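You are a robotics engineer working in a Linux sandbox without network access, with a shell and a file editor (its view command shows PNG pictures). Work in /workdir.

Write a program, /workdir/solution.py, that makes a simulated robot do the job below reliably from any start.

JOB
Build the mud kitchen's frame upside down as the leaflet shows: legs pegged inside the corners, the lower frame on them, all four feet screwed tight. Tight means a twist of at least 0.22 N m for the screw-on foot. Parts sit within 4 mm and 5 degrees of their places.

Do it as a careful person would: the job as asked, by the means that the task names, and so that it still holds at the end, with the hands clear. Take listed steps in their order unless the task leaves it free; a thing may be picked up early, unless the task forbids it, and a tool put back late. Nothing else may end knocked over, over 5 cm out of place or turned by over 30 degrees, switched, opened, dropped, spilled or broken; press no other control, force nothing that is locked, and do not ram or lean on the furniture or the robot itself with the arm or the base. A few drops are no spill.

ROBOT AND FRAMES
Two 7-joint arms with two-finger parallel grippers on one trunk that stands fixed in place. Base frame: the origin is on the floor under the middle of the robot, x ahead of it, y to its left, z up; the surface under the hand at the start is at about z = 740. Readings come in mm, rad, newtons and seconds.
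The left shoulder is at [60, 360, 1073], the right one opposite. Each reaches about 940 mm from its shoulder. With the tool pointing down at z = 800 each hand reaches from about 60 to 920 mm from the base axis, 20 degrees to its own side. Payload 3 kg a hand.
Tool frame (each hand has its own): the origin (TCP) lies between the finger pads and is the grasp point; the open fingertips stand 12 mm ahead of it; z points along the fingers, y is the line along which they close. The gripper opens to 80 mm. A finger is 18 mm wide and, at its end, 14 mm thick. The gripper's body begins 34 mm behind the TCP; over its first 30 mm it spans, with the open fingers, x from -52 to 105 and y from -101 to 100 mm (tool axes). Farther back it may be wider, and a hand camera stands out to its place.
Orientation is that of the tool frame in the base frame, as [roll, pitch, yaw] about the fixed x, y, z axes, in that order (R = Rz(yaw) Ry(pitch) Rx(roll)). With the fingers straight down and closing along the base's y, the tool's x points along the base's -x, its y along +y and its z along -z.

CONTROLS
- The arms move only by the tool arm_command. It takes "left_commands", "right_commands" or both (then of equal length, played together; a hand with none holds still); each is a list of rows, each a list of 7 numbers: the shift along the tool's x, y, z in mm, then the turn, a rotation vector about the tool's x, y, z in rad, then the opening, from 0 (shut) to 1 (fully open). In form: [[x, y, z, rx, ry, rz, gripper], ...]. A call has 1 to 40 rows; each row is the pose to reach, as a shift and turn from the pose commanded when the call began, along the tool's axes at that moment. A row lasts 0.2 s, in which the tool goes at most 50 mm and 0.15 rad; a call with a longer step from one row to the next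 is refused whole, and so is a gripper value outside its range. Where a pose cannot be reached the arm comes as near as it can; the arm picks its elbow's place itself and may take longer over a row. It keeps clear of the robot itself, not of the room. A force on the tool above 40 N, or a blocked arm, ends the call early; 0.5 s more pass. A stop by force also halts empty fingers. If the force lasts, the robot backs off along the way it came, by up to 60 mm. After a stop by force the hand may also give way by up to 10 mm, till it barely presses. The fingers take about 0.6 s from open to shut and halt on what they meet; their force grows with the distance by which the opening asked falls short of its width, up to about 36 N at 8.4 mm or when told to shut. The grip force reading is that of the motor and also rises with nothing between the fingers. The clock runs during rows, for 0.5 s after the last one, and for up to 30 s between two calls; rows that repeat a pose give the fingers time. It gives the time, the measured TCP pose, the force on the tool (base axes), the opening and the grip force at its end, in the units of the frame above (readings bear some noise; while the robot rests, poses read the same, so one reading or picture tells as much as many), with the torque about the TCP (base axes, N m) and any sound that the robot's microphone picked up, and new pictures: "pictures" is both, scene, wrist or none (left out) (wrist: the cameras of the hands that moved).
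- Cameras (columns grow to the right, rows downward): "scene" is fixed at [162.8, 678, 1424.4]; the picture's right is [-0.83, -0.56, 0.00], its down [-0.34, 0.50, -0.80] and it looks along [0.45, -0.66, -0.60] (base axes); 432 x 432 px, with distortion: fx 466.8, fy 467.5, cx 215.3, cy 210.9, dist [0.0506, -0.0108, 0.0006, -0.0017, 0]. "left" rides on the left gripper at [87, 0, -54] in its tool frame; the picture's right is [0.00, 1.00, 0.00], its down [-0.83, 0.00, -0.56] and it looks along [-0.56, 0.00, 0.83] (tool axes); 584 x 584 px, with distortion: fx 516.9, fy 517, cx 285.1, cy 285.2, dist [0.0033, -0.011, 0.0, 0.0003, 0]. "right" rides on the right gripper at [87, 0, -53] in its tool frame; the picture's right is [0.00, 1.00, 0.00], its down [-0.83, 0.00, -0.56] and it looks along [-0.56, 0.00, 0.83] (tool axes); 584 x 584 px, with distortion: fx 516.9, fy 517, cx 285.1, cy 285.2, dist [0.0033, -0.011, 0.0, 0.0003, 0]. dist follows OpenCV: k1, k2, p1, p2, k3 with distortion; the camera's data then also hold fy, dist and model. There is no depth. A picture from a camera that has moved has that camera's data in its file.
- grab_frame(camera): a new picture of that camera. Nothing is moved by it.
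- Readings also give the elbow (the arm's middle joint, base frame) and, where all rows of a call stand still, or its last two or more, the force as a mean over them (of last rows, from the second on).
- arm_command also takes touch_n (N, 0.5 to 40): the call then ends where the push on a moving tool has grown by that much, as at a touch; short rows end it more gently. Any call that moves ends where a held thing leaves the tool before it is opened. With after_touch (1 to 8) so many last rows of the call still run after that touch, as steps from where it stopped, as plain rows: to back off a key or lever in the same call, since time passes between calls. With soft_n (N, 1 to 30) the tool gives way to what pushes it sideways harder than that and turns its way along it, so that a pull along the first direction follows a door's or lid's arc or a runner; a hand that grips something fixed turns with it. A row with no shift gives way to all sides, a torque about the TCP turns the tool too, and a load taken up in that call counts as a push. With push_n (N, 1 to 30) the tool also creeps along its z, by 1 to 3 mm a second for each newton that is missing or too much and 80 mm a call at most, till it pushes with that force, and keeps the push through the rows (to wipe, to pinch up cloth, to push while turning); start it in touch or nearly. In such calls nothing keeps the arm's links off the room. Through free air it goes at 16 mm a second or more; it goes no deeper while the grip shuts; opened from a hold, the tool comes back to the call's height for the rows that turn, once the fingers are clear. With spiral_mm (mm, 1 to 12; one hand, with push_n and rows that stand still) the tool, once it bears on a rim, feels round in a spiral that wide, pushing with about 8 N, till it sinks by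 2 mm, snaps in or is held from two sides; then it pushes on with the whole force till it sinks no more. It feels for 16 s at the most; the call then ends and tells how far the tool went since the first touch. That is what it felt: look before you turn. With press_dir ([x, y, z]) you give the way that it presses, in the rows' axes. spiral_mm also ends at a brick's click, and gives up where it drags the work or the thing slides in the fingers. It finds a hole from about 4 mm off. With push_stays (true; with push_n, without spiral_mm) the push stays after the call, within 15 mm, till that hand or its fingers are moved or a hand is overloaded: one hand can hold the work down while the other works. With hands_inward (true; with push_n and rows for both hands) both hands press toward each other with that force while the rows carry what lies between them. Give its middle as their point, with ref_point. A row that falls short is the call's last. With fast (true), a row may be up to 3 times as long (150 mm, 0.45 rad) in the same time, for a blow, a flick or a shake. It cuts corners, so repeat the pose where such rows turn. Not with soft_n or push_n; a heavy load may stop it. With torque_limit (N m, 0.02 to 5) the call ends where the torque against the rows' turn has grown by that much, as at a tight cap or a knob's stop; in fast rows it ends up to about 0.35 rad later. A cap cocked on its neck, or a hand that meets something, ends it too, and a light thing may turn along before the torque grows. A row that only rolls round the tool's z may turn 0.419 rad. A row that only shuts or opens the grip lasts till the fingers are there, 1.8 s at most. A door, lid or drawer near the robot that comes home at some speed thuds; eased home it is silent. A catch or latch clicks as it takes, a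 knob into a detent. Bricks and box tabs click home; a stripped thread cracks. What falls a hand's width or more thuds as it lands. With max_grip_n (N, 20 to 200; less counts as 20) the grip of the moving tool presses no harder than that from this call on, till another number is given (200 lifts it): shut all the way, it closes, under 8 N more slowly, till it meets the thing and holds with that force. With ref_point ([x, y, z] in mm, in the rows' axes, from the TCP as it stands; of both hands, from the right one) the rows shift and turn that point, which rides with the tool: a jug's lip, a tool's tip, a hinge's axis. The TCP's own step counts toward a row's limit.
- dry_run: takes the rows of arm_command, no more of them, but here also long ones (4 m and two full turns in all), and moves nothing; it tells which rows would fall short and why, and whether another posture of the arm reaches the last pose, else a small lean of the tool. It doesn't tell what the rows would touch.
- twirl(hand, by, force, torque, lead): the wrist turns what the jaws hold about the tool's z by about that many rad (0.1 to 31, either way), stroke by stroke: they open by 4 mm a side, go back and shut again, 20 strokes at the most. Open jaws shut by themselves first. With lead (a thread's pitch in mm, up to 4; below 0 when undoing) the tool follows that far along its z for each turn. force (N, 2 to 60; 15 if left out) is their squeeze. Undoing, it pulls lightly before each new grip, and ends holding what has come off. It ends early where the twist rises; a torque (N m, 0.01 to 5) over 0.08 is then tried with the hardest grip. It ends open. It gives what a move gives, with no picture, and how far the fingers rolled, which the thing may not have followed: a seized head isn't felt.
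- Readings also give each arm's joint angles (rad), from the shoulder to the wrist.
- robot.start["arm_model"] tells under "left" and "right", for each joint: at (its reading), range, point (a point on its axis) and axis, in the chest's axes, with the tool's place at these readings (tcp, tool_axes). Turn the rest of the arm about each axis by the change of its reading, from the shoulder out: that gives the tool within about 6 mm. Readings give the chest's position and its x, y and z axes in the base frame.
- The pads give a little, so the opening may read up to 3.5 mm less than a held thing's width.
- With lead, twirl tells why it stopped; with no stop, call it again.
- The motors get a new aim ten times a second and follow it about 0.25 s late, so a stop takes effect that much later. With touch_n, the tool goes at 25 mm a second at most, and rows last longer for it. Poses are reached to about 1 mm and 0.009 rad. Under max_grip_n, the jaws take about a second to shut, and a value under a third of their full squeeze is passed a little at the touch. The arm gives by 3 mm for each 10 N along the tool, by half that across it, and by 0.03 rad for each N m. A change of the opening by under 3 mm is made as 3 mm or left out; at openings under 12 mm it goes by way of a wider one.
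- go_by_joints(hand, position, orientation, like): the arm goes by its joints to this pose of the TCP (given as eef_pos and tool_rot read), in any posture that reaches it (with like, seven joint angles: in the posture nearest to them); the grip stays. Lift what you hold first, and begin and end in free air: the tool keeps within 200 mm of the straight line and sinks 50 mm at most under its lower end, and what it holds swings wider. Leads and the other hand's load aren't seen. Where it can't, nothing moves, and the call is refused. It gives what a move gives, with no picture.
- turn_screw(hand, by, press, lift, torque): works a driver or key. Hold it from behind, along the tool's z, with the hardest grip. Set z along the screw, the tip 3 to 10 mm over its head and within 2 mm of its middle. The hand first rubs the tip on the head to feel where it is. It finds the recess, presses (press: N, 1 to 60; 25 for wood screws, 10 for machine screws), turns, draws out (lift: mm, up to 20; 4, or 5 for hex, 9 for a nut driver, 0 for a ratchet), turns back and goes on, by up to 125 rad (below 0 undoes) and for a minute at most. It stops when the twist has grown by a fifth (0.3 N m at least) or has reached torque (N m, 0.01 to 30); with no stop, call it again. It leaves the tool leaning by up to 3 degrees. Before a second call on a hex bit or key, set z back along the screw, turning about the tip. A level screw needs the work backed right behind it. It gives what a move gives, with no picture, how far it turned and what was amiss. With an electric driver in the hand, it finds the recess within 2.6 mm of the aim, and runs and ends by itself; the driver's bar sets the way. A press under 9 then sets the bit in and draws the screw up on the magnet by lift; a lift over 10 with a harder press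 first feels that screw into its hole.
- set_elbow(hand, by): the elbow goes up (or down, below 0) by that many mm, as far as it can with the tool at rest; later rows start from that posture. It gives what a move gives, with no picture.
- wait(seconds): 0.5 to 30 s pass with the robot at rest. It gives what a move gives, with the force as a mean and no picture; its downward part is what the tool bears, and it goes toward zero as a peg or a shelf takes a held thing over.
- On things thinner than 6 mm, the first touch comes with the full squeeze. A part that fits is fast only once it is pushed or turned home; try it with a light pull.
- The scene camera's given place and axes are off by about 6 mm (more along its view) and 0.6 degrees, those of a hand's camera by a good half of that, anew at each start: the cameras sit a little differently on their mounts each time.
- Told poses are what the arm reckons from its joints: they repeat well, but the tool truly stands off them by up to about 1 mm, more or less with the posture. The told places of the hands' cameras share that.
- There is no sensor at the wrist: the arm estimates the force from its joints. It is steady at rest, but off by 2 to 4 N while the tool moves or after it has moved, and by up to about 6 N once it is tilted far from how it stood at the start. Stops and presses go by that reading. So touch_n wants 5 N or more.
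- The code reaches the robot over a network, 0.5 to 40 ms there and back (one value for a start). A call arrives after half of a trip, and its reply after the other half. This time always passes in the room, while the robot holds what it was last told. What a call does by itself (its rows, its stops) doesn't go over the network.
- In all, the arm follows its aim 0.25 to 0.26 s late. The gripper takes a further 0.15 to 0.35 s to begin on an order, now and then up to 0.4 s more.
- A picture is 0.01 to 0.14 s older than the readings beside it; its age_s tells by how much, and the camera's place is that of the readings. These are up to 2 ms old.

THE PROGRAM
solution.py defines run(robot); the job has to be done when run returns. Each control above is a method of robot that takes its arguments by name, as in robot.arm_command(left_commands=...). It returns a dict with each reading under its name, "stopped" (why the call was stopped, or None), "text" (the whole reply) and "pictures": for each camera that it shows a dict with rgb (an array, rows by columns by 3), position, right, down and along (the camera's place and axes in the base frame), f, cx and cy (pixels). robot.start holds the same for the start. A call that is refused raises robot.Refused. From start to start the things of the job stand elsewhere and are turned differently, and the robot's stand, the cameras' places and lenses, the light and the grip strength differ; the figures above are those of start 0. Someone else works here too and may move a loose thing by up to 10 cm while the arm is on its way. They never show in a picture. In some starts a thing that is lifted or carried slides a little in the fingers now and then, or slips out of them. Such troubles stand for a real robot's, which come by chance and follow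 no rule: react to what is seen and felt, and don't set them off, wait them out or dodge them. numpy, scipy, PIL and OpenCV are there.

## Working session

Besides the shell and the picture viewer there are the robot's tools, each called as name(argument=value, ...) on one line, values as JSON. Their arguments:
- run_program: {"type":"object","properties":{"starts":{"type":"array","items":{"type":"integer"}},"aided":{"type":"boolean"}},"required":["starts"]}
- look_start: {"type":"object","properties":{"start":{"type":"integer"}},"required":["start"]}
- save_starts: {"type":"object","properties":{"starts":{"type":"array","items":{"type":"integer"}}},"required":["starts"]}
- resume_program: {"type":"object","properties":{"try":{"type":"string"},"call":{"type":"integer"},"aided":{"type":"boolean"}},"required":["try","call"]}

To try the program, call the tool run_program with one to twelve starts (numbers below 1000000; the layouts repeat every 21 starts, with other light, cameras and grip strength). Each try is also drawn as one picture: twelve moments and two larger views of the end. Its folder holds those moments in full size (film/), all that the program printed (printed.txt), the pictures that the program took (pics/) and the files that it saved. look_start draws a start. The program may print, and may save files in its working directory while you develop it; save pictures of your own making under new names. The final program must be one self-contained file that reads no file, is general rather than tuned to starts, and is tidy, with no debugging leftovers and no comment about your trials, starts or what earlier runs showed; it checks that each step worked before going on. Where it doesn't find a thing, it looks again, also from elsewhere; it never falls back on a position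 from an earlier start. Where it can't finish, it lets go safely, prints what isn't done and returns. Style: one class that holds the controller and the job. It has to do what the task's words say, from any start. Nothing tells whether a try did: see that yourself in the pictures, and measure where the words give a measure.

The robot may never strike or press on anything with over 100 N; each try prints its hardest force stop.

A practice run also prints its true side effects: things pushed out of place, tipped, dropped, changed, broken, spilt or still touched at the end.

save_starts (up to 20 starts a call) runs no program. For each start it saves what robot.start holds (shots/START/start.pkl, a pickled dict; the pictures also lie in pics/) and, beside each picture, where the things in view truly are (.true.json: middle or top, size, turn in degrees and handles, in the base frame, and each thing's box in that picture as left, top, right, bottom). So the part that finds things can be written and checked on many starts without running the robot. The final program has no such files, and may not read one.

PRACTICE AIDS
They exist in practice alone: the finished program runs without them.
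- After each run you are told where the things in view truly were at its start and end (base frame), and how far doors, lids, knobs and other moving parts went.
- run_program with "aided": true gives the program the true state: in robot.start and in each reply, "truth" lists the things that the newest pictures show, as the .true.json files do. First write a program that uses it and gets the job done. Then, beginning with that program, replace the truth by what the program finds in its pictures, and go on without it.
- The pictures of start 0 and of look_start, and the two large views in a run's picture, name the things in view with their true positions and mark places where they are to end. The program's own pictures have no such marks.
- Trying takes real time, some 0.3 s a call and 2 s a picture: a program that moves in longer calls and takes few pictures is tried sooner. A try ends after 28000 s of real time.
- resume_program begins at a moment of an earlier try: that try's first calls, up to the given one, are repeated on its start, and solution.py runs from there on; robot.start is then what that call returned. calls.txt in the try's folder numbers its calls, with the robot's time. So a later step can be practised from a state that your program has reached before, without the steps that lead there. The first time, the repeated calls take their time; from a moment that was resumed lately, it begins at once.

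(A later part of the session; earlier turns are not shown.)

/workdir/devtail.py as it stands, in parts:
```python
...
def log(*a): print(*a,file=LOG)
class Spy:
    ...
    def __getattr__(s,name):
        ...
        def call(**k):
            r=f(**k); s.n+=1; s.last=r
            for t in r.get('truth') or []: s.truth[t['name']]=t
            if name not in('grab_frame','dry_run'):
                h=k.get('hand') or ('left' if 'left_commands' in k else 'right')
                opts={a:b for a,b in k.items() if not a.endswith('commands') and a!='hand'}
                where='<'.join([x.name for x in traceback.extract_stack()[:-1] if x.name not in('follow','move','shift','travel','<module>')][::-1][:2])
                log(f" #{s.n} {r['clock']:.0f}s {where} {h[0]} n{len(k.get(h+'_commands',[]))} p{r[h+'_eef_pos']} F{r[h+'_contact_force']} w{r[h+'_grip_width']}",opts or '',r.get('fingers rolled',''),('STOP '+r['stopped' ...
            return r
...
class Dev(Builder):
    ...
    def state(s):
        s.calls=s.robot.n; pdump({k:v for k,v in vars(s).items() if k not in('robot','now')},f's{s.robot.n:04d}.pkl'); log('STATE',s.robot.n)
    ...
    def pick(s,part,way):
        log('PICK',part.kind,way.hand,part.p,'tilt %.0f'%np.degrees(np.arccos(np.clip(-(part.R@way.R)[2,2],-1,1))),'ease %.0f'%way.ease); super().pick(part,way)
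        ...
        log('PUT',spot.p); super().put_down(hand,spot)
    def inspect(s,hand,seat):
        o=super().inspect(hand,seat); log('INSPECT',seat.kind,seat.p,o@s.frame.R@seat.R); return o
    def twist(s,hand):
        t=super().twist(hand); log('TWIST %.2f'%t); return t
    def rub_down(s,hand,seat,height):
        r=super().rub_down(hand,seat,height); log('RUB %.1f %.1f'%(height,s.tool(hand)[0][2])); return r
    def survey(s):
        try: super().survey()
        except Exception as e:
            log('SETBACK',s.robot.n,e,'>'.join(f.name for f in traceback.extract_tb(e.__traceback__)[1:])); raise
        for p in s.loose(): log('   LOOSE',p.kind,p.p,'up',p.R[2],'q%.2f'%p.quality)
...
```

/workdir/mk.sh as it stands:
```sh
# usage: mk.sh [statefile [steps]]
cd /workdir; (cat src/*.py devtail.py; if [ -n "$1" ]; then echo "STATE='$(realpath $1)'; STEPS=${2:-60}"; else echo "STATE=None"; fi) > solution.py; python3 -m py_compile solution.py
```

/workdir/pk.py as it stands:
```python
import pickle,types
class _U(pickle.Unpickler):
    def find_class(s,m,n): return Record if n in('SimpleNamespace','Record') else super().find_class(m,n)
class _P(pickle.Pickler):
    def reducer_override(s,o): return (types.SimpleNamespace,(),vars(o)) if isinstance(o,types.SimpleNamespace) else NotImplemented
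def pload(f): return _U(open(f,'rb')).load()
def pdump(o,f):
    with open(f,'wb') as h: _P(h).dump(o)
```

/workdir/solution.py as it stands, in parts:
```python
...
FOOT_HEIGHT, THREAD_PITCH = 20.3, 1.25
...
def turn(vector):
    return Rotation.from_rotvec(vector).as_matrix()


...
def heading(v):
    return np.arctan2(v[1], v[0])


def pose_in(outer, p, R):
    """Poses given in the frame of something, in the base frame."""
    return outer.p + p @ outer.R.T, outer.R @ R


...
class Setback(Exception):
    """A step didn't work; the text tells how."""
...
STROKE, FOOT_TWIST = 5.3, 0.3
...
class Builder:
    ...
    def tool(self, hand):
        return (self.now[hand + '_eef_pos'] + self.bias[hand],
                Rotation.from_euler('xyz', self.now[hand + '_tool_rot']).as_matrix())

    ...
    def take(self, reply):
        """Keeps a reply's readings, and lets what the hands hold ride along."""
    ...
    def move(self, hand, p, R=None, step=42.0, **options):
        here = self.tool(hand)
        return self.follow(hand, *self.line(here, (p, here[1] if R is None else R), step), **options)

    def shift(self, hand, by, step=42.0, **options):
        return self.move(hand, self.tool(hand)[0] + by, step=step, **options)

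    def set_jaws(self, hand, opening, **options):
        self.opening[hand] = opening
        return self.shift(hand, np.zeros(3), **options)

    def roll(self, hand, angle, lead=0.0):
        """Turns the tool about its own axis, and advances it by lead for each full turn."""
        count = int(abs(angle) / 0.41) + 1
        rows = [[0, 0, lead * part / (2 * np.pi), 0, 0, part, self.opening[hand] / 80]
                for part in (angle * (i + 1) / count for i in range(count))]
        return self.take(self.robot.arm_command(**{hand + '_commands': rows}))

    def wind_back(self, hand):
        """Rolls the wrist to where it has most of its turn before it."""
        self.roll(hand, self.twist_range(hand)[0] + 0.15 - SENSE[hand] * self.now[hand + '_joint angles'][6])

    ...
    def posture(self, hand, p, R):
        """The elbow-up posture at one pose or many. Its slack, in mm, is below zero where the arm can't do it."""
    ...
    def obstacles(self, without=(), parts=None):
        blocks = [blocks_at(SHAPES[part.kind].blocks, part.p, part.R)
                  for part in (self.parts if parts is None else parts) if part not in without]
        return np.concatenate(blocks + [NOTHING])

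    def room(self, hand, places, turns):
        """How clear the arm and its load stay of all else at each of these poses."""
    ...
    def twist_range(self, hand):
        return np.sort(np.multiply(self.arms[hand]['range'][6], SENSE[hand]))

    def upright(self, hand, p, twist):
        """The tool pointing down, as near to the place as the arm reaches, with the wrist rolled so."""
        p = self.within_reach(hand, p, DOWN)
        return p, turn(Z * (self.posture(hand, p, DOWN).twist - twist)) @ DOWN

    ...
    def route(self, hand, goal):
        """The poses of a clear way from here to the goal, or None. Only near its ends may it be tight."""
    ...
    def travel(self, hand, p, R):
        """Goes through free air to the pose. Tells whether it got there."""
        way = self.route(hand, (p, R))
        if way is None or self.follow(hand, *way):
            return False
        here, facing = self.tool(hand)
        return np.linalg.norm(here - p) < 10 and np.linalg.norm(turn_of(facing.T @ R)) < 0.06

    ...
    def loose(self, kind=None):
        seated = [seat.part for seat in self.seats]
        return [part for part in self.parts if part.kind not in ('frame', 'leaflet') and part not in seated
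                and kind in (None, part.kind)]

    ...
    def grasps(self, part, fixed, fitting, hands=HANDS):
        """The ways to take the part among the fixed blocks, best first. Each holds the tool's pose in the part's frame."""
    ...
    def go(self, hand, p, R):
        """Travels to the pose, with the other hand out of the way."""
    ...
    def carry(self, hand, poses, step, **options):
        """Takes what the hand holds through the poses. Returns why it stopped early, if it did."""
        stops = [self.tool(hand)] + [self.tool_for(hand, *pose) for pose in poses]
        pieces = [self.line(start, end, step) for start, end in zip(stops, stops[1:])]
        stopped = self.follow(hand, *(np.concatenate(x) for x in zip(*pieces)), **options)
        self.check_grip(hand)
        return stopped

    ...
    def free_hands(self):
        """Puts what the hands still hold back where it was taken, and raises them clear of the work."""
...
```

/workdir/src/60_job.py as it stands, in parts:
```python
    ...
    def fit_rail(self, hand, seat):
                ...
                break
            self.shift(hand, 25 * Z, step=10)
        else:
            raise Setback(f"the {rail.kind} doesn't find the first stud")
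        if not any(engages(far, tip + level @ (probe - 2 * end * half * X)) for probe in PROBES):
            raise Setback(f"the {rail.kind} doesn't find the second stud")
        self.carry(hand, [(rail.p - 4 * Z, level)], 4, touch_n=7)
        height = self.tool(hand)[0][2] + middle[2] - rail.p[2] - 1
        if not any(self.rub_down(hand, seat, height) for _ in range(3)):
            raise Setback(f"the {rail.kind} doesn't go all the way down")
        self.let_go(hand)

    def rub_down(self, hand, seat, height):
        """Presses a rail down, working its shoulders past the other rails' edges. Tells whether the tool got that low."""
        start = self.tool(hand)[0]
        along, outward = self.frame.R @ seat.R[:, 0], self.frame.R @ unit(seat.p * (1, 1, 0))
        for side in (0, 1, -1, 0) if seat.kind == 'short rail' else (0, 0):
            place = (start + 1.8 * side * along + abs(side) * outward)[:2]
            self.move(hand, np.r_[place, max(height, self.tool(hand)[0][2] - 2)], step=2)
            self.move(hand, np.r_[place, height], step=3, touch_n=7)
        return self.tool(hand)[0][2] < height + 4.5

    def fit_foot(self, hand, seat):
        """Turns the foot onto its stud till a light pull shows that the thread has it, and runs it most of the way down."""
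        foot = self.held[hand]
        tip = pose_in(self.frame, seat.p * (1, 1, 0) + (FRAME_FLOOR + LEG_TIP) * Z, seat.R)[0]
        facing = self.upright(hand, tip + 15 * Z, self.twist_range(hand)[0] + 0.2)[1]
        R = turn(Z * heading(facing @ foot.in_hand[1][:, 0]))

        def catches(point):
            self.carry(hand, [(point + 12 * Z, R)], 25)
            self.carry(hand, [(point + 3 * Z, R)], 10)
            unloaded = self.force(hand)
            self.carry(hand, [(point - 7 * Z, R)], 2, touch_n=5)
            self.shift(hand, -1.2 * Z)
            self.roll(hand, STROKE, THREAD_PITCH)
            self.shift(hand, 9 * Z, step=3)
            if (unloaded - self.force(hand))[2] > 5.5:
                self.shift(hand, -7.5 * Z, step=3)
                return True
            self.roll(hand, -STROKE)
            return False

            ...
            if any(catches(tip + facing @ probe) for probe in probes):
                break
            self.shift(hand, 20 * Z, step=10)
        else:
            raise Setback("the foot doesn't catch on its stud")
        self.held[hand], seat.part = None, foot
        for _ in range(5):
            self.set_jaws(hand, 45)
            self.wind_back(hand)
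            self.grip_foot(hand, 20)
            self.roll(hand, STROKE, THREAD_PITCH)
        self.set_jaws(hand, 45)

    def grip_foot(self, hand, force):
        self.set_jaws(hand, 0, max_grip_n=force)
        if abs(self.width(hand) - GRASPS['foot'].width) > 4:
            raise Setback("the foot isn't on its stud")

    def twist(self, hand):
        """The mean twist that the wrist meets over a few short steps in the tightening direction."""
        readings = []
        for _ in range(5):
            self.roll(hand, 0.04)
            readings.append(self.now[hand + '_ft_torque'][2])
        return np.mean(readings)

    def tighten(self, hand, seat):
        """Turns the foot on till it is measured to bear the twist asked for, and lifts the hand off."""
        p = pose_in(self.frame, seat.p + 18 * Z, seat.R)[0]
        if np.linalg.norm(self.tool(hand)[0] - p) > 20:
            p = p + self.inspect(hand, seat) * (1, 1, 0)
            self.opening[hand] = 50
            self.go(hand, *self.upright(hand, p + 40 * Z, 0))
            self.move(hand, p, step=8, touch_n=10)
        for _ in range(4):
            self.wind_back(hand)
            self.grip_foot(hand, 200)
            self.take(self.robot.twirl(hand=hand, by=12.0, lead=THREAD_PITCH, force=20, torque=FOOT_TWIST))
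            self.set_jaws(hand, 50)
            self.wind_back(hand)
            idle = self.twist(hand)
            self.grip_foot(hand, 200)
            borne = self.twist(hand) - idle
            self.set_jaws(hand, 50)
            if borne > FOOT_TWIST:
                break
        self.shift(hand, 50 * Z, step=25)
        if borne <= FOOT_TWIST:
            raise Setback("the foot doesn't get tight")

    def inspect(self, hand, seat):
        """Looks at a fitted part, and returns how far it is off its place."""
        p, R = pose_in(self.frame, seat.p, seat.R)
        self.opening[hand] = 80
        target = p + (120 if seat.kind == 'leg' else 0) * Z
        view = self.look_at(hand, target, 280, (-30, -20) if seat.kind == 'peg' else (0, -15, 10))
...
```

```bash
cd /workdir; cat > sub.py <<'EOF'
def sub(f,a,b,n=1):
    f='/workdir/'+(f if '/' in f or f.startswith(('dev','kin','sab')) else 'src/'+f)
    s=open(f).read(); assert s.count(a)>=1,(f,a); open(f,'w').write(s.replace(a,b,n))
def cut(f,a,b,new):
    f='/workdir/'+(f if '/' in f or f.startswith(('dev','kin','sab')) else 'src/'+f)
    s=open(f).read(); i=s.index(a); j=s.index(b,i) if b else len(s); open(f,'w').write(s[:i]+new+s[j:])
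EOF
python3 - <<'EOF'
from sub import *
sub('60_job.py',"if not any(self.rub_down(hand, seat, height) for _ in range(3)):","if not any(self.rub_down(hand, seat, height, reach) for reach in (1.8, 3.5, 5.5)):")
sub('60_job.py',"def rub_down(self, hand, seat, height):","def rub_down(self, hand, seat, height, reach):")
sub('60_job.py',"start + 1.8 * side * along","start + reach * side * along")
sub('60_job.py',"< height + 4.5","< height + 3")
cut('60_job.py',"    def twist(self, hand):","    def inspect(",'''    def twist(self, hand):
        """Turns the tool a short step in the tightening direction, and returns the twist that it then bears."""
        self.roll(hand, 0.04)
        return self.now[hand + '_ft_torque'][2]

    def snug(self, hand):
        """Turns the foot with the hardest grip, and returns the highest twist that it bore for some steps on end."""
        self.set_jaws(hand, 50)
        self.wind_back(hand)
        idle = np.mean([self.twist(hand) for _ in range(5)])
        self.grip_foot(hand, 200)
        readings, borne = [self.twist(hand) for _ in range(3)], 0.0
        while len(readings) < 18 and borne < FOOT_TWIST + 0.12:
            readings.append(self.twist(hand))
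            borne = max(borne, np.mean(readings[-4:]) - idle)
        self.set_jaws(hand, 50)
        return borne

    def tighten(self, hand, seat):
        """Turns the foot on till it is measured to bear the twist asked for, and lifts the hand off."""
        p = pose_in(self.frame, seat.p + 16 * Z, seat.R)[0]
        if np.linalg.norm(self.tool(hand)[0] - p) > 20:
            p = p + self.inspect(hand, seat) * (1, 1, 0)
            self.opening[hand] = 50
            self.go(hand, *self.upright(hand, p + 40 * Z, 0))
            self.move(hand, p, step=8, touch_n=10)
        for _ in range(3):
            self.wind_back(hand)
            self.grip_foot(hand, 200)
            self.take(self.robot.twirl(hand=hand, by=12.0, lead=THREAD_PITCH, force=20, torque=FOOT_TWIST))
            if tight := self.snug(hand) > FOOT_TWIST:
                break
        self.shift(hand, 50 * Z, step=25)
        if not tight:
            raise Setback("the foot doesn't get tight")

''')
cut('60_job.py',"        facing = self.upright(hand, tip + 15 * Z","            unloaded =",'''        facing = self.upright(hand, tip + 15 * Z, self.twist_range(hand)[0] + 0.8)[1]
        R = turn(Z * heading(facing @ foot.in_hand[1][:, 0]))

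        def catches(point):
            self.wind_back(hand)
            wound = turn(Z * heading(foot.R[:, 0]))
            self.carry(hand, [(point + 12 * Z, wound)], 25)
            self.carry(hand, [(point + 3 * Z, wound)], 10)
''')
sub('60_job.py',"self.carry(hand, [(point - 7 * Z, R)], 2, touch_n=5)","self.carry(hand, [(point - 7 * Z, wound)], 2, touch_n=5)")
sub('60_job.py',"""            self.roll(hand, -STROKE)
            return False""","""            self.wind_back(hand)
            return False""")
sub('60_job.py',"""            self.wind_back(hand)
            wound = turn(Z * heading(foot.R[:, 0]))
            self.carry(hand, [(point + 12 * Z, wound)], 25)
""","""            self.carry(hand, [(point + 12 * Z, turn(Z * heading(foot.R[:, 0])))], 25)
            self.wind_back(hand)
            wound = turn(Z * heading(foot.R[:, 0]))
""")
sub('devtail.py',"""    def twist(s,hand):
        t=super().twist(hand); log('TWIST %.2f'%t); return t
    def rub_down(s,hand,seat,height):
        r=super().rub_down(hand,seat,height);""","""    def twist(s,hand):
        t=super().twist(hand); log('   T %.2f'%t); return t
    def snug(s,hand):
        t=super().snug(hand); log('TWIST %.2f'%t); return t
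    def rub_down(s,hand,seat,height,reach):
        r=super().rub_down(hand,seat,height,reach);""")
sub('devtail.py',"""w{r[h+'_grip_width']}",""","""w{r[h+'_grip_width']} q{np.round(r[h+'_joint angles'],1)}",""")
EOF
cat > sab.py <<'EOF'

class Sab(Dev):
    def drop(s,kind,rng,hard):
        parts=[p for p in s.loose(kind) if p.R[2,2]>.9]; rng.shuffle(parts)
        for part in parts:
            ways=s.grasps(part,s.obstacles([part]),not(hard and kind=='foot'))
            if hard and kind=='foot': ways=[w for w in ways if w.R[2,2]>-.9] or ways
            if ways: break
        else: return
        way=ways[0]; h=way.hand; s.pick(part,way)
        for k in range(200):
            p,R=s.tool(h)
            p=p+np.r_[rng.normal(0,50,2)*(k>-1),rng.uniform(20,150)]
            if hard:
                R=R@turn({'leg':Y*rng.uniform(-.4,.4),'peg':Y*rng.uniform(-.6,.6),'foot':Y*rng.choice([-1,1])*rng.uniform(1.1,2.2)}.get(kind,X*rng.choice([-1,1])*rng.uniform(.9,1.5)))
            if s.posture(h,p,R).slack>15 and s.room(h,p[None],R[None])[0]>12 and s.route(h,(p,R)) is not None: break
        s.travel(h,p,R); log('DROP',kind,part.p,part.R[2])
        s.set_jaws(h,80); s.held[h]=None; s.parts.remove(part)
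        s.shift(h,-60*s.tool(h)[1][:,2]); s.free_hands()
    def sabotage(s):
        rng=np.random.default_rng(int(abs(s.now['left_eef_pos'][0]*1000+s.now['right_eef_pos'][1]*10)))
        s.survey()
        for kind in 'peg','foot',rng.choice(['long rail','short rail']),'leg':
            try: s.drop(str(kind),rng,rng.random()<.75)
            except Setback as e: log('SETBACK',e); s.free_hands()
        s.state()
        try: s.survey()
        except Setback as e: pass
        s.state()
def run(robot):
    j=Sab(robot); j.sabotage()
    pickle.dump(j.robot.truth,open('truth.pkl','wb'))
EOF
cat src/*.py devtail.py sab.py > solution.py; python3 -m py_compile solution.py
```

```text
(no output)
```

run_program(starts=[42,43,44,45,46,47,48,49,50,51,52,53], aided=true)

```text
start 42: the program ran to its end; ended at 363 s after 189 calls; force stops 0; side effects: fr foot2 on the floor; picture: runs/029_start42/film.png
truly, at the start (base frame, mm): upturned top frame middle [685.0, -171.0, 773.0], turned -80.0 degrees; pine leg middle [697.0, 98.0, 839.0], turned -18.0 degrees; red locking peg middle [474.0, 74.0, 751.0], turned -4.0 degrees; pine leg middle [781.0, -468.0, 839.0], turned -64.0 degrees; red locking peg middle [475.0, -414.0, 751.0], turned -15.0 degrees; pine leg middle [510.0, -527.0, 839.0], turned -164.0 degrees; red locking peg middle [499.0, -314.0, 751.0], turned -13.0 degrees; pine leg middle [545.0, 367.0, 839.0], turned -10.0 degrees; red locking peg middle [536.0, 115.0, 751.0], turned -11.0 degrees; long lower rail middle [639.0, 277.0, 749.0], turned 0.0 degrees; short lower rail middle [536.0, 217.0, 749.0], turned -176.0 degrees; long lower rail middle [594.0, -588.0, 749.0], turned 0.0 degrees; short lower rail middle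 [582.0, -675.0, 749.0], turned 2.0 degrees; screw-on foot middle [784.0, 143.0, 750.0], turned -59.0 degrees; screw-on foot middle [655.0, -490.0, 750.0], turned 143.0 degrees; screw-on foot middle [486.0, -231.0, 750.0], turned -150.0 degrees
truly, at the end (base frame, mm): upturned top frame middle [685.0, -171.0, 773.0], turned -80.0 degrees; pine leg middle [697.0, 98.0, 839.0], turned -18.0 degrees; red locking peg middle [474.0, 73.0, 749.0], turned -80.0 degrees; pine leg middle [781.0, -468.0, 839.0], turned -64.0 degrees; red locking peg middle [435.0, -415.0, 751.0], turned -162.0 degrees; pine leg middle [684.0, -528.0, 767.0], turned -158.0 degrees; red locking peg middle [499.0, -314.0, 751.0], turned -13.0 degrees; pine leg middle [545.0, 367.0, 839.0], turned -10.0 degrees; red locking peg middle [596.0, 82.0, 749.0], turned 1.0 degrees; long lower rail middle [639.0, 277.0, 749.0], turned 0.0 degrees; short lower rail middle [519.0, 46.0, 755.0], turned -163.0 degrees; long lower rail middle [595.0, -589.0, 749.0], turned 0.0 degrees; short lower rail middle [582.0, -675.0, 749.0], turned 2.0 degrees; screw-on foot middle [784.0, 143.0, 750.0], turned -59.0 degrees; screw-on foot middle [697.0, -476.0, 750.0], turned 145.0 degrees; screw-on foot middle [218.0, -278.0, 10.0], turned -169.0 degrees

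start 43: the program ran to its end; ended at 352 s after 187 calls; force stops 0; side effects: none; picture: runs/029_start43/film.png
truly, at the start (base frame, mm): upturned top frame middle [750.0, -12.0, 773.0], turned 0.0 degrees; pine leg middle [688.0, 146.0, 839.0], turned 56.0 degrees; red locking peg middle [570.0, 377.0, 751.0], turned -38.0 degrees; pine leg middle [783.0, -271.0, 839.0], turned -88.0 degrees; red locking peg middle [557.0, -210.0, 751.0], turned -25.0 degrees; pine leg middle [757.0, -197.0, 839.0], turned -36.0 degrees; red locking peg middle [652.0, -240.0, 751.0], turned -2.0 degrees; pine leg middle [716.0, 277.0, 839.0], turned -89.0 degrees; red locking peg middle [582.0, 250.0, 751.0], turned -20.0 degrees; long lower rail middle [943.0, 415.0, 749.0], turned -140.0 degrees; short lower rail middle [843.0, 170.0, 749.0], turned -2.0 degrees; long lower rail middle [700.0, -445.0, 749.0], turned -155.0 degrees; short lower rail middle [665.0, -322.0, 749.0], turned 1.0 degrees; screw-on foot middle [688.0, 346.0, 750.0], turned -96.0 degrees; screw-on foot middle [835.0, -191.0, 750.0], turned 105.0 degrees; screw-on foot middle [520.0, -109.0, 750.0], turned 148.0 degrees
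truly, at the end (base frame, mm): upturned top frame middle [750.0, -12.0, 773.0], turned 0.0 degrees; pine leg middle [658.0, -10.0, 788.0], turned -47.0 degrees; red locking peg middle [570.0, 377.0, 751.0], turned -38.0 degrees; pine leg middle [783.0, -271.0, 839.0], turned -88.0 degrees; red locking peg middle [548.0, -218.0, 751.0], turned -8.0 degrees; pine leg middle [757.0, -197.0, 839.0], turned -36.0 degrees; red locking peg middle [687.0, -173.0, 751.0], turned 74.0 degrees; pine leg middle [716.0, 277.0, 839.0], turned -89.0 degrees; red locking peg middle [582.0, 250.0, 751.0], turned -20.0 degrees; long lower rail middle [943.0, 415.0, 749.0], turned -140.0 degrees; short lower rail middle [843.0, 170.0, 749.0], turned -2.0 degrees; long lower rail middle [700.0, -445.0, 749.0], turned -155.0 degrees; short lower rail middle [595.0, -174.0, 755.0], turned -22.0 degrees; screw-on foot middle [688.0, 346.0, 750.0], turned -96.0 degrees; screw-on foot middle [835.0, -191.0, 750.0], turned 105.0 degrees; screw-on foot middle [652.0, -119.0, 816.0], turned 100.0 degrees

start 44: the program crashed; ended at 139 s after 78 calls; force stops 0; side effects: none; picture: runs/029_start44/film.png
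truly, at the start (base frame, mm): upturned top frame middle [630.0, 76.0, 773.0], turned 171.0 degrees; pine leg middle [655.0, 365.0, 839.0], turned -15.0 degrees; red locking peg middle [459.0, 305.0, 751.0], turned -17.0 degrees; pine leg middle [462.0, -109.0, 839.0], turned 154.0 degrees; red locking peg middle [449.0, -258.0, 751.0], turned -10.0 degrees; pine leg middle [520.0, -136.0, 839.0], turned 134.0 degrees; red locking peg middle [607.0, -245.0, 751.0], turned -40.0 degrees; pine leg middle [781.0, 315.0, 839.0], turned -150.0 degrees; red locking peg middle [526.0, 310.0, 751.0], turned -8.0 degrees; long lower rail middle [671.0, 522.0, 749.0], turned 6.0 degrees; short lower rail middle [544.0, 437.0, 749.0], turned 8.0 degrees; long lower rail middle [643.0, -479.0, 749.0], turned -27.0 degrees; short lower rail middle [594.0, -344.0, 749.0], turned -6.0 degrees; screw-on foot middle [600.0, 282.0, 750.0], turned -153.0 degrees; screw-on foot middle [610.0, -158.0, 750.0], turned 178.0 degrees; screw-on foot middle [800.0, -115.0, 750.0], turned 101.0 degrees
truly, at the end (base frame, mm): upturned top frame middle [630.0, 76.0, 773.0], turned 171.0 degrees; pine leg middle [655.0, 365.0, 839.0], turned -15.0 degrees; red locking peg middle [459.0, 305.0, 751.0], turned -17.0 degrees; red locking peg middle [449.0, -258.0, 751.0], turned -10.0 degrees; pine leg middle [520.0, -136.0, 839.0], turned 134.0 degrees; red locking peg middle [742.0, -140.0, 751.0], turned -26.0 degrees; pine leg middle [781.0, 315.0, 839.0], turned -150.0 degrees; red locking peg middle [526.0, 310.0, 751.0], turned -8.0 degrees; long lower rail middle [671.0, 522.0, 749.0], turned 6.0 degrees; short lower rail middle [620.0, 448.0, 749.0], turned 7.0 degrees; long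 lower rail middle [643.0, -479.0, 749.0], turned -27.0 degrees; short lower rail middle [593.0, -352.0, 749.0], turned -14.0 degrees; screw-on foot middle [749.0, -350.0, 750.0], turned -32.0 degrees; screw-on foot middle [800.0, -115.0, 750.0], turned 101.0 degrees; screw-on foot middle [722.0, 404.0, 750.0], turned -168.0 degrees
Traceback (most recent call last):
  File "solution.py", line 1801, in sabotage
    try: s.drop(str(kind),rng,rng.random()<.75)
         ~~~~~~^^^^^^^^^^^^^^^^^^^^^^^^^^^^^^^^
  File "solution.py", line 1787, in drop
    way=ways[0]; h=way.hand; s.pick(part,way)
                             ~~~~~~^^^^^^^^^^
  File "solution.py", line 1751, in pick
    log('PICK',part.kind,way.hand,part.p,'tilt %.0f'%np.degrees(np.arccos(np.clip(-(part.R@way.R)[2,2],-1,1))),'ease %.0f'%way.ease); super().pick(part,way)
                                                                                                                                      ~~~~~~~~~~~~^^^^^^^^^^
  File "solution.py", line 1330, in pick
    self.check_load(hand)
    ~~~~~~~~~~~~~~~^^^^^^
  File "solution.py", line 1310, in check_load
    raise Setback(f'the {part.kind} sits badly in the fingers')
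<run_path>.Setback: the short rail sits badly in the fingers

During handling of the above exception, another exception occurred:

Traceback (most recent call last):
  File "solution.py", line 1808, in run
    j=Sab(robot); j.sabotage()
                  ~~~~~~~~~~^^
  File "solution.py", line 1802, in sabotage
    except Setback as e: log('SETBACK',e); s.free_hands()
                                           ~~~~~~~~~~~~^^
  File "solution.py", line 1356, in free_hands
    self.put_down(hand, part.origin)
    ~~~~~~~~~~~~~^^^^^^^^^^^^^^^^^^^
  File "solution.py", line 1753, in put_down
    log('PUT',spot.p); super().put_down(hand,spot)
                       ~~~~~~~~~~~~~~~~^^^^^^^^^^^
  File "solution.py", line 1345, in put_down
    self.recheck(part, self.hover(hand, *grasp))
    ~~~~~~~~~~~~^^^^^^^^^^^^^^^^^^^^^^^^^^^^^^^^
  File "solution.py", line 1261, in recheck
    raise Setback(f"the {part.kind} isn't where it was")
<run_path>.Setback: the short rail isn't where it was

start 45: the program ran to its end; ended at 282 s after 155 calls; force stops 0; side effects: none; picture: runs/029_start45/film.png
truly, at the start (base frame, mm): upturned top frame middle [667.0, -97.0, 773.0], turned -139.0 degrees; pine leg middle [943.0, 193.0, 839.0], turned -121.0 degrees; red locking peg middle [460.0, 191.0, 751.0], turned -8.0 degrees; pine leg middle [675.0, -410.0, 839.0], turned 164.0 degrees; red locking peg middle [461.0, -414.0, 751.0], turned -30.0 degrees; pine leg middle [523.0, -541.0, 839.0], turned 28.0 degrees; red locking peg middle [545.0, -369.0, 751.0], turned 9.0 degrees; pine leg middle [805.0, 165.0, 839.0], turned -108.0 degrees; red locking peg middle [519.0, 189.0, 751.0], turned 2.0 degrees; long lower rail middle [625.0, 327.0, 749.0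], turned -1.0 degrees; short lower rail middle [601.0, 272.0, 749.0], turned 2.0 degrees; long lower rail middle [691.0, -641.0, 749.0], turned 171.0 degrees; short lower rail middle [608.0, -463.0, 749.0], turned 0.0 degrees; screw-on foot middle [815.0, 264.0, 750.0], turned 16.0 degrees; screw-on foot middle [889.0, -349.0, 750.0], turned 176.0 degrees; screw-on foot middle [764.0, -535.0, 750.0], turned -131.0 degrees
truly, at the end (base frame, mm): upturned top frame middle [667.0, -97.0, 773.0], turned -139.0 degrees; pine leg middle [943.0, 193.0, 839.0], turned -121.0 degrees; red locking peg middle [443.0, 189.0, 751.0], turned 6.0 degrees; pine leg middle [675.0, -410.0, 839.0], turned 164.0 degrees; red locking peg middle [461.0, -414.0, 751.0], turned -30.0 degrees; pine leg middle [566.0, -514.0, 839.0], turned 28.0 degrees; red locking peg middle [545.0, -369.0, 751.0], turned 9.0 degrees; pine leg middle [805.0, 165.0, 839.0], turned -108.0 degrees; red locking peg middle [519.0, 189.0, 751.0], turned 2.0 degrees; long lower rail middle [625.0, 328.0, 749.0], turned -1.0 degrees; short lower rail middle [550.0, 290.0, 749.0], turned -7.0 degrees; long lower rail middle [690.0, -643.0, 749.0], turned 170.0 degrees; short lower rail middle [608.0, -463.0, 749.0], turned 0.0 degrees; screw-on foot middle [815.0, 264.0, 750.0], turned 16.0 degrees; screw-on foot middle [889.0, -349.0, 750.0], turned 176.0 degrees; screw-on foot middle [1127.0, -276.0, 750.0], turned 110.0 degrees

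start 46: the program ran to its end; ended at 356 s after 189 calls; force stops 0; side effects: none; picture: runs/029_start46/film.png
truly, at the start (base frame, mm): upturned top frame middle [563.0, -59.0, 773.0], turned -179.0 degrees; pine leg middle [530.0, 508.0, 839.0], turned 82.0 degrees; red locking peg middle [433.0, 229.0, 751.0], turned -21.0 degrees; pine leg middle [798.0, -117.0, 839.0], turned -15.0 degrees; red locking peg middle [423.0, -267.0, 751.0], turned -34.0 degrees; pine leg middle [725.0, -321.0, 839.0], turned -155.0 degrees; red locking peg middle [510.0, -247.0, 751.0], turned -20.0 degrees; pine leg middle [527.0, 365.0, 839.0], turned -141.0 degrees; red locking peg middle [504.0, 274.0, 751.0], turned -16.0 degrees; long lower rail middle [650.0, 465.0, 749.0], turned -87.0 degrees; short lower rail middle [697.0, 172.0, 749.0], turned 35.0 degrees; long lower rail middle [603.0, -514.0, 749.0], turned 147.0 degrees; short lower rail middle [519.0, -378.0, 749.0], turned 0.0 degrees; screw-on foot middle [495.0, 194.0, 750.0], turned 18.0 degrees; screw-on foot middle [726.0, -250.0, 750.0], turned -27.0 degrees; screw-on foot middle [624.0, -276.0, 750.0], turned -174.0 degrees
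truly, at the end (base frame, mm): upturned top frame middle [563.0, -59.0, 773.0], turned -179.0 degrees; pine leg middle [530.0, 508.0, 839.0], turned 82.0 degrees; red locking peg middle [433.0, 229.0, 751.0], turned -21.0 degrees; pine leg middle [766.0, -106.0, 809.0], turned 1.0 degrees; red locking peg middle [477.0, -240.0, 751.0], turned -26.0 degrees; pine leg middle [725.0, -321.0, 839.0], turned -155.0 degrees; red locking peg middle [502.0, -247.0, 751.0], turned -8.0 degrees; pine leg middle [527.0, 365.0, 839.0], turned -141.0 degrees; red locking peg middle [504.0, 274.0, 751.0], turned -16.0 degrees; long lower rail middle [650.0, 465.0, 749.0], turned -87.0 degrees; short lower rail middle [697.0, 172.0, 749.0], turned 35.0 degrees; long lower rail middle [603.0, -514.0, 749.0], turned 147.0 degrees; short lower rail middle [548.0, -301.0, 762.0], turned -41.0 degrees; screw-on foot middle [495.0, 194.0, 750.0], turned 18.0 degrees; screw-on foot middle [726.0, -250.0, 750.0], turned -27.0 degrees; screw-on foot middle [624.0, -276.0, 750.0], turned -175.0 degrees

start 47: the program ran to its end; ended at 355 s after 187 calls; force stops 0; side effects: none; picture: runs/029_start47/film.png
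truly, at the start (base frame, mm): upturned top frame middle [616.0, 4.0, 773.0], turned 74.0 degrees; pine leg middle [833.0, 133.0, 839.0], turned 92.0 degrees; red locking peg middle [460.0, 293.0, 751.0], turned -11.0 degrees; pine leg middle [693.0, -303.0, 839.0], turned 42.0 degrees; red locking peg middle [475.0, -285.0, 751.0], turned -46.0 degrees; pine leg middle [822.0, -305.0, 839.0], turned -89.0 degrees; red locking peg middle [557.0, -278.0, 751.0], turned -32.0 degrees; pine leg middle [859.0, 63.0, 839.0], turned 141.0 degrees; red locking peg middle [546.0, 275.0, 751.0], turned -34.0 degrees; long lower rail middle [773.0, 452.0, 749.0], turned 1.0 degrees; short lower rail middle [540.0, 387.0, 749.0], turned -6.0 degrees; long lower rail middle [611.0, -446.0, 749.0], turned 175.0 degrees; short lower rail middle [563.0, -379.0, 749.0], turned -3.0 degrees; screw-on foot middle [855.0, 274.0, 750.0], turned 101.0 degrees; screw-on foot middle [818.0, -155.0, 750.0], turned -172.0 degrees; screw-on foot middle [838.0, -95.0, 750.0], turned 170.0 degrees
truly, at the end (base frame, mm):

start 48: the program ran to its end; ended at 351 s after 189 calls; force stops 0; side effects: fr peg0 on the floor; picture: runs/029_start48/film.png
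truly, at the start (base frame, mm): upturned top frame middle [655.0, 35.0, 773.0], turned 76.0 degrees; pine leg middle [868.0, 204.0, 839.0], turned -38.0 degrees; red locking peg middle [505.0, 335.0, 751.0], turned -19.0 degrees; pine leg middle [890.0, -161.0, 839.0], turned -77.0 degrees; red locking peg middle [533.0, -234.0, 751.0], turned -29.0 degrees; pine leg middle [680.0, -409.0, 839.0], turned -165.0 degrees; red locking peg middle [655.0, -248.0, 751.0], turned -18.0 degrees; pine leg middle [691.0, 349.0, 839.0], turned -96.0 degrees; red locking peg middle [569.0, 338.0, 751.0], turned -25.0 degrees; long lower rail middle [710.0, 526.0, 749.0], turned -12.0 degrees; short lower rail middle [598.0, 419.0, 749.0], turned -2.0 degrees; long lower rail middle [829.0, -389.0, 749.0], turned -75.0 degrees; short lower rail middle [610.0, -337.0, 749.0], turned -5.0 degrees; screw-on foot middle [764.0, 303.0, 750.0], turned -76.0 degrees; screw-on foot middle [859.0, 41.0, 750.0], turned -83.0 degrees; screw-on foot middle [720.0, -239.0, 750.0], turned 61.0 degrees
truly, at the end (base frame, mm):

start 49: the program ran to its end; ended at 205 s after 123 calls; force stops 0; side effects: none; picture: runs/029_start49/film.png
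truly, at the start (base frame, mm): upturned top frame middle [615.0, 69.0, 773.0], turned 10.0 degrees; pine leg middle [569.0, 313.0, 839.0], turned -43.0 degrees; red locking peg middle [393.0, 309.0, 751.0], turned -17.0 degrees; pine leg middle [747.0, -135.0, 839.0], turned -1.0 degrees; red locking peg middle [550.0, -214.0, 751.0], turned -20.0 degrees; pine leg middle [611.0, -162.0, 839.0], turned -148.0 degrees; red locking peg middle [437.0, -254.0, 751.0], turned 11.0 degrees; pine leg middle [655.0, 292.0, 839.0], turned 3.0 degrees; red locking peg middle [441.0, 294.0, 751.0], turned -21.0 degrees; long lower rail middle [608.0, 565.0, 749.0], turned 1.0 degrees; short lower rail middle [516.0, 449.0, 749.0], turned 0.0 degrees; long lower rail middle [580.0, -485.0, 749.0], turned 29.0 degrees; short lower rail middle [588.0, -343.0, 749.0], turned 9.0 degrees; screw-on foot middle [788.0, 309.0, 750.0], turned 62.0 degrees; screw-on foot middle [851.0, -179.0, 750.0], turned 90.0 degrees; screw-on foot middle [459.0, -142.0, 750.0], turned 77.0 degrees
truly, at the end (base frame, mm): upturned top frame middle [615.0, 69.0, 773.0], turned 10.0 degrees; pine leg middle [606.0, 366.0, 839.0], turned -43.0 degrees; red locking peg middle [393.0, 309.0, 751.0], turned -17.0 degrees; pine leg middle [747.0, -135.0, 839.0], turned -1.0 degrees; red locking peg middle [661.0, -269.0, 751.0], turned -6.0 degrees; pine leg middle [611.0, -162.0, 839.0], turned -148.0 degrees; red locking peg middle [437.0, -254.0, 751.0], turned 11.0 degrees; pine leg middle [655.0, 292.0, 839.0], turned 3.0 degrees; red locking peg middle [441.0, 294.0, 751.0], turned -21.0 degrees; long lower rail middle [608.0, 565.0, 749.0], turned 1.0 degrees; short lower rail middle [516.0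, 449.0, 749.0], turned 0.0 degrees; long lower rail middle [523.0, -443.0, 755.0], turned 26.0 degrees; short lower rail middle [588.0, -343.0, 749.0], turned 9.0 degrees; screw-on foot middle [772.0, 302.0, 757.0], turned 106.0 degrees; screw-on foot middle [851.0, -179.0, 750.0], turned 90.0 degrees; screw-on foot middle [459.0, -142.0, 750.0], turned 77.0 degrees

start 50: the program ran to its end; ended at 328 s after 180 calls; force stops 0; side effects: fr peg3 on the floor; picture: runs/029_start50/film.png
truly, at the start (base frame, mm): upturned top frame middle [634.0, 13.0, 773.0], turned -86.0 degrees; pine leg middle [772.0, 344.0, 839.0], turned -129.0 degrees; red locking peg middle [454.0, 268.0, 751.0], turned -9.0 degrees; pine leg middle [762.0, -336.0, 839.0], turned 60.0 degrees; red locking peg middle [471.0, -271.0, 751.0], turned -24.0 degrees; pine leg middle [633.0, -283.0, 839.0], turned 38.0 degrees; red locking peg middle [577.0, -238.0, 751.0], turned -23.0 degrees; pine leg middle [643.0, 247.0, 839.0], turned -76.0 degrees; red locking peg middle [519.0, 266.0, 751.0], turned 1.0 degrees; long lower rail middle [674.0, 461.0, 749.0], turned -174.0 degrees; short lower rail middle [546.0, 378.0, 749.0], turned -8.0 degrees; long lower rail middle [685.0, -431.0, 749.0], turned 4.0 degrees; short lower rail middle [557.0, -368.0, 749.0], turned -4.0 degrees; screw-on foot middle [769.0, 270.0, 750.0], turned 68.0 degrees; screw-on foot middle [793.0, -267.0, 750.0], turned -166.0 degrees; screw-on foot middle [657.0, -534.0, 750.0], turned -56.0 degrees
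truly, at the end (base frame, mm): upturned top frame middle [634.0, 13.0, 773.0], turned -86.0 degrees; pine leg middle [772.0, 344.0, 839.0], turned -129.0 degrees; red locking peg middle [430.0, 278.0, 751.0], turned -66.0 degrees; pine leg middle [762.0, -336.0, 839.0], turned 60.0 degrees; red locking peg middle [471.0, -271.0, 751.0], turned -24.0 degrees; pine leg middle [633.0, -283.0, 839.0], turned 38.0 degrees; red locking peg middle [577.0, -238.0, 751.0], turned -23.0 degrees; pine leg middle [615.0, 303.0, 839.0], turned -76.0 degrees; red locking peg middle [549.0, 4.0, 11.0], turned 59.0 degrees; long lower rail middle [674.0, 461.0, 749.0], turned -174.0 degrees; short lower rail middle [546.0, 378.0, 749.0], turned -8.0 degrees; long lower rail middle [685.0, -431.0, 749.0], turned 4.0 degrees; short lower rail middle [557.0, -368.0, 749.0], turned -4.0 degrees; screw-on foot middle [769.0, 270.0, 750.0], turned 68.0 degrees; screw-on foot middle [760.0, -230.0, 757.0], turned -175.0 degrees; screw-on foot middle [657.0, -534.0, 750.0], turned -56.0 degrees

start 51: the program ran to its end; ended at 348 s after 187 calls; force stops 0; side effects: none; picture: runs/029_start51/film.png
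truly, at the start (base frame, mm): upturned top frame middle [569.0, -3.0, 773.0], turned -91.0 degrees; pine leg middle [835.0, 254.0, 839.0], turned 59.0 degrees; red locking peg middle [422.0, 313.0, 751.0], turned -39.0 degrees; pine leg middle [728.0, 1.0, 839.0], turned 141.0 degrees; red locking peg middle [414.0, -252.0, 751.0], turned -27.0 degrees; pine leg middle [617.0, -526.0, 839.0], turned 179.0 degrees; red locking peg middle [491.0, -245.0, 751.0], turned 16.0 degrees; pine leg middle [627.0, 248.0, 839.0], turned -109.0 degrees; red locking peg middle [489.0, 261.0, 751.0], turned -15.0 degrees; long lower rail middle [687.0, 389.0, 749.0], turned -18.0 degrees; short lower rail middle [537.0, 501.0, 749.0], turned 178.0 degrees; long lower rail middle [706.0, -441.0, 749.0], turned 4.0 degrees; short lower rail middle [495.0, -365.0, 749.0], turned -5.0 degrees; screw-on foot middle [765.0, 258.0, 750.0], turned 90.0 degrees; screw-on foot middle [407.0, -142.0, 750.0], turned 108.0 degrees; screw-on foot middle [720.0, -240.0, 750.0], turned 40.0 degrees
truly, at the end (base frame, mm): upturned top frame middle [569.0, -3.0, 773.0], turned -91.0 degrees; pine leg middle [960.0, 225.0, 755.0], turned 66.0 degrees; red locking peg middle [422.0, 313.0, 751.0], turned -39.0 degrees; pine leg middle [728.0, 1.0, 839.0], turned 141.0 degrees; red locking peg middle [414.0, -252.0, 751.0], turned -27.0 degrees; pine leg middle [617.0, -526.0, 839.0], turned 179.0 degrees; red locking peg middle [556.0, -432.0, 758.0], turned -134.0 degrees; pine leg middle [627.0, 248.0, 839.0], turned -109.0 degrees; red locking peg middle [489.0, 261.0, 751.0], turned -15.0 degrees; long lower rail middle [687.0, 389.0, 749.0], turned -18.0 degrees; short lower rail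 middle [537.0, 501.0, 749.0], turned 178.0 degrees; long lower rail middle [706.0, -441.0, 749.0], turned 4.0 degrees; short lower rail middle [480.0, -438.0, 749.0], turned -41.0 degrees; screw-on foot middle [765.0, 258.0, 750.0], turned 90.0 degrees; screw-on foot middle [407.0, -142.0, 750.0], turned 108.0 degrees; screw-on foot middle [654.0, -154.0, 814.0], turned 57.0 degrees

start 52: the program ran to its end; ended at 340 s after 189 calls; force stops 0; side effects: fr peg0 on the floor; picture: runs/029_start52/film.png
truly, at the start (base frame, mm): upturned top frame middle [575.0, -150.0, 773.0], turned -90.0 degrees; pine leg middle [704.0, 68.0, 839.0], turned -159.0 degrees; red locking peg middle [433.0, 106.0, 751.0], turned -25.0 degrees; pine leg middle [766.0, -347.0, 839.0], turned -162.0 degrees; red locking peg middle [405.0, -416.0, 751.0], turned 0.0 degrees; pine leg middle [744.0, -146.0, 839.0], turned 101.0 degrees; red locking peg middle [589.0, -405.0, 751.0], turned 16.0 degrees; pine leg middle [559.0, 370.0, 839.0], turned -85.0 degrees; red locking peg middle [497.0, 174.0, 751.0], turned -2.0 degrees; long lower rail middle [721.0, 297.0, 749.0], turned -104.0 degrees; short lower rail middle [517.0, 278.0, 749.0], turned 11.0 degrees; long lower rail middle [641.0, -658.0, 749.0], turned 152.0 degrees; short lower rail middle [514.0, -519.0, 749.0], turned -8.0 degrees; screw-on foot middle [418.0, 17.0, 750.0], turned -2.0 degrees; screw-on foot middle [861.0, -496.0, 750.0], turned 109.0 degrees; screw-on foot middle [774.0, -289.0, 750.0], turned 61.0 degrees
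truly, at the end (base frame, mm): upturned top frame middle [575.0, -150.0, 773.0], turned -90.0 degrees; pine leg middle [704.0, 68.0, 839.0], turned -159.0 degrees; pine leg middle [766.0, -347.0, 839.0], turned -162.0 degrees; red locking peg middle [405.0, -416.0, 751.0], turned 0.0 degrees; pine leg middle [744.0, -146.0, 839.0], turned 101.0 degrees; red locking peg middle [589.0, -405.0, 751.0], turned 16.0 degrees; pine leg middle [551.0, 447.0, 839.0], turned -85.0 degrees; red locking peg middle [497.0, 174.0, 751.0], turned -2.0 degrees; long lower rail middle [721.0, 297.0, 749.0], turned -104.0 degrees; short lower rail middle [517.0, 278.0, 749.0], turned 11.0 degrees; long lower rail middle [603.0, -654.0, 755.0], turned 145.0 degrees; short lower rail middle [514.0, -519.0, 749.0], turned -8.0 degrees; screw-on foot middle [418.0, 17.0, 750.0], turned -2.0 degrees; screw-on foot middle [755.0, -679.0, 757.0], turned -120.0 degrees; screw-on foot middle [774.0, -289.0, 750.0], turned 61.0 degrees; screw-on foot middle [587.0, 120.0, 750.0], turned -132.0 degrees

start 53: the program ran to its end; ended at 203 s after 121 calls; force stops 0; side effects: none; picture: runs/029_start53/film.png
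truly, at the start (base frame, mm): upturned top frame middle [580.0, -71.0, 773.0], turned -95.0 degrees; pine leg middle [565.0, 192.0, 839.0], turned 50.0 degrees; red locking peg middle [431.0, 203.0, 751.0], turned -17.0 degrees; pine leg middle [817.0, -51.0, 839.0], turned -178.0 degrees; red locking peg middle [418.0, -352.0, 751.0], turned -24.0 degrees; pine leg middle [709.0, -307.0, 839.0], turned 112.0 degrees; red locking peg middle [487.0, -364.0, 751.0], turned -26.0 degrees; pine leg middle [802.0, 72.0, 839.0], turned 168.0 degrees; red locking peg middle [507.0, 278.0, 751.0], turned 6.0 degrees; long lower rail middle [565.0, 371.0, 749.0], turned -1.0 degrees; short lower rail middle [833.0, 220.0, 749.0], turned 25.0 degrees; long lower rail middle [534.0, -508.0, 749.0], turned -6.0 degrees; short lower rail middle [614.0, -441.0, 749.0], turned -2.0 degrees; screw-on foot middle [667.0, 478.0, 750.0], turned -84.0 degrees; screw-on foot middle [764.0, -511.0, 750.0], turned 78.0 degrees; screw-on foot middle [764.0, -304.0, 750.0], turned 78.0 degrees
truly, at the end (base frame, mm):
```

```bash
cd /workdir; for d in runs/029_start*; do echo $d; grep -h "SETBACK\|DROP" $d/log.txt | cut -c1-130; python3 - $d <<'EOF'
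import sys,glob,pickle,numpy as np
exec(open('/workdir/pk.py').read())
import types; Record=types.SimpleNamespace
d=sys.argv[1]; T={}
for f in sorted(glob.glob(d+'/v*.pkl'))[-16:]:
    for t in pload(f)[0]['truth'] or []: T[t['name']+str(t.get('id',''))+str(np.round(np.array(t['centre'])/15))]=t
for t in T.values():
    if t['tilt']>2 and 'leaflet' not in t['name'] and not('peg' in t['name'] and t['centre'][2]==751): print('    ',t['name'],t['centre'],t['yaw'],t['tilt'])
EOF
tac $d/log.txt | awk '/LOOSE/{print; f=1; next} f{exit}' | grep -v "up \[ *-\?0\. *-\?0\. *1\.\]"; done
```

```text
runs/029_start42
DROP peg [569.86 133.14 819.95] [ 0.09 -0.    1.  ]
DROP foot [ 525.4  -211.49  890.89] [ 0.8  -0.46  0.39]
DROP short rail [513.44  98.36 817.71] [-0.01  0.81  0.59]
DROP leg [ 476.74 -448.88  873.83] [-0.17 -0.01  0.99]
     red locking peg [474.0, 73.0, 749.0] -80.0 82
     pine leg [684.0, -528.0, 767.0] -158.0 83
     red locking peg [596.0, 82.0, 749.0] 1.0 82
     short lower rail [519.0, 46.0, 755.0] -163.0 9
runs/029_start43
DROP peg [ 660.02 -319.93  933.86] [ 0.52 -0.01  0.85]
DROP foot [582.54 -84.56 930.18] [-0.95  0.25  0.21]
DROP short rail [ 592.63 -232.57  855.73] [-0.    0.79  0.61]
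DROP leg [728.77  73.96 868.75] [-0.  0.  1.]
     pine leg [658.0, -10.0, 788.0] -47.0 76
     short lower rail [595.0, -174.0, 755.0] -22.0 90
   LOOSE leg [ 683.42 -214.36  754.92] up [ 0.  1. -0.] q0.48
runs/029_start44
DROP peg [ 681.51 -269.2   911.83] [0.06 0.   1.  ]
DROP foot [ 581.65 -163.56  899.39] [-0.45  0.81  0.38]
SETBACK the short rail sits badly in the fingers
     red locking peg [607.0, -246.0, 783.0] -159.0 90
     screw-on foot [749.0, -350.0, 750.0] -32.0 180
runs/029_start45
DROP peg [439.78 205.77 927.96] [0.01 0.01 1.  ]
DROP foot [ 741.82 -630.39  912.34] [-0.45 -0.8   0.39]
DROP short rail [551.94 291.32 811.1 ] [0. 0. 1.]
DROP leg [ 566.21 -515.66  842.  ] [0.   0.01 1.  ]
     screw-on foot [1127.0, -276.0, 750.0] 110.0 180
runs/029_start46
DROP peg [ 472.91 -244.73  860.91] [-0.37 -0.    0.93]
DROP foot [513.68 144.32 859.28] [ 0. -0.  1.]
DROP short rail [ 555.65 -282.71  863.17] [ 0. -0.  1.]
DROP leg [ 836.64 -113.44  916.85] [0.32 0.   0.95]
     pine leg [766.0, -106.0, 809.0] 1.0 57
     short lower rail [548.0, -301.0, 762.0] -41.0 11
runs/029_start47
DROP peg [ 489.39 -302.56  916.62] [0.42 0.   0.91]
DROP foot [673.41 329.23 821.43] [ 0. -0.  1.]
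DROP long rail [733.49 379.72 876.17] [ 0.01 -0.96  0.27]
DROP leg [782.46  88.22 850.66] [0. 0. 1.]
   LOOSE leg [871.13  56.94 754.87] up [ 1. -0. -0.] q0.93
   LOOSE foot [838.14 -95.61 756.91] up [-0.  1. -0.] q0.47
   LOOSE foot [752.67 172.83 756.94] up [-0.  1. -0.] q0.85
   LOOSE leg [813.57  30.22 754.85] up [ 1. -0. -0.] q0.92
runs/029_start48
DROP peg [467.57 334.91 833.13] [-0.41  0.    0.91]
DROP foot [ 684.38 -230.02  804.  ] [ 0.   -0.01  1.  ]
DROP long rail [ 861.17 -341.28  898.35] [0.01 0.99 0.1 ]
DROP leg [970.55 270.85 866.19] [-0.38  0.    0.93]
   LOOSE leg [ 663.91 -413.53  755.39] up [ 1. -0.  0.] q0.86
   LOOSE leg [952.27 331.76 754.66] up [-0.  1. -0.] q0.84
   LOOSE long rail [ 800.9  -394.55  748.94] up [ 0. -0. -1.] q0.88
runs/029_start49
DROP peg [ 657.99 -284.27  814.11] [ 0. -0.  1.]
DROP foot [788.96 407.33 868.04] [-0.26  0.96  0.05]
DROP long rail [ 534.5  -459.85  827.77] [ 0.   -0.81  0.59]
DROP leg [606.49 366.97 886.84] [-0.17 -0.01  0.99]
     long lower rail [523.0, -443.0, 755.0] 26.0 90
     screw-on foot [772.0, 302.0, 757.0] 106.0 85
   LOOSE foot [763.23 300.07 756.88] up [ 0.  1. -0.] q0.69
   LOOSE long rail [ 522.49 -443.29  755.07] up [-0.  1. -0.] q0.72
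runs/029_start50
DROP peg [474.03 219.21 869.54] [ 0.01 -0.    1.  ]
DROP foot [ 779.67 -256.69  918.64] [ 0.24 -0.87  0.43]
SETBACK a peg isn't where it was
DROP leg [616.37 303.38 863.73] [-0.  0.  1.]
     red locking peg [549.0, 4.0, 11.0] 59.0 90
     screw-on foot [760.0, -230.0, 757.0] -175.0 85
   LOOSE foot [ 758.72 -241.47  756.94] up [-0.  1.  0.] q0.85
runs/029_start51
DROP peg [ 523.15 -367.48  892.34] [-0.12 -0.    0.99]
DROP foot [ 678.94 -173.91  930.03] [ 0.64 -0.64  0.43]
DROP short rail [ 522.1  -421.76  921.39] [ 0.02 -0.9   0.43]
DROP leg [847.34 295.82 910.98] [-0.01 -0.08  1.  ]
     pine leg [960.0, 225.0, 755.0] 66.0 90
     red locking peg [556.0, -432.0, 758.0] -134.0 100
     screw-on foot [654.0, -154.0, 814.0] 57.0 131
   LOOSE leg [869.15 266.5  754.43] up [ 0.  1. -0.] q0.89
runs/029_start52
DROP peg [359.96 129.64 849.02] [0.07 0.   1.  ]
DROP foot [ 877.95 -527.96  878.73] [0.66 0.67 0.33]
DROP long rail [ 611.34 -664.19  905.14] [0.   0.94 0.34]
DROP leg [551.66 446.98 918.88] [0.   0.01 1.  ]
     red locking peg [672.0, 241.0, 11.0] -141.0 90
     long lower rail [603.0, -654.0, 755.0] 145.0 90
     screw-on foot [755.0, -679.0, 757.0] -120.0 85
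   LOOSE foot [ 757.68 -672.47  756.91] up [0. 1. 0.] q0.64
   LOOSE long rail [ 601.95 -655.18  755.08] up [0. 1. 0.] q0.85
runs/029_start53
DROP peg [ 447.76 -405.51  827.11] [ 0.42 -0.    0.91]
DROP foot [ 701.9  -505.75  842.79] [-0.  0.  1.]
DROP long rail [512.73 438.82 890.83] [-0.01  0.81  0.58]
DROP leg [832.22  77.85 884.05] [ 0.27 -0.    0.96]
   LOOSE leg [797.5  130.41 754.81] up [-0.  1. -0.] q0.87
   LOOSE long rail [529.7  421.11 754.47] up [0. 1. 0.] q0.86
```

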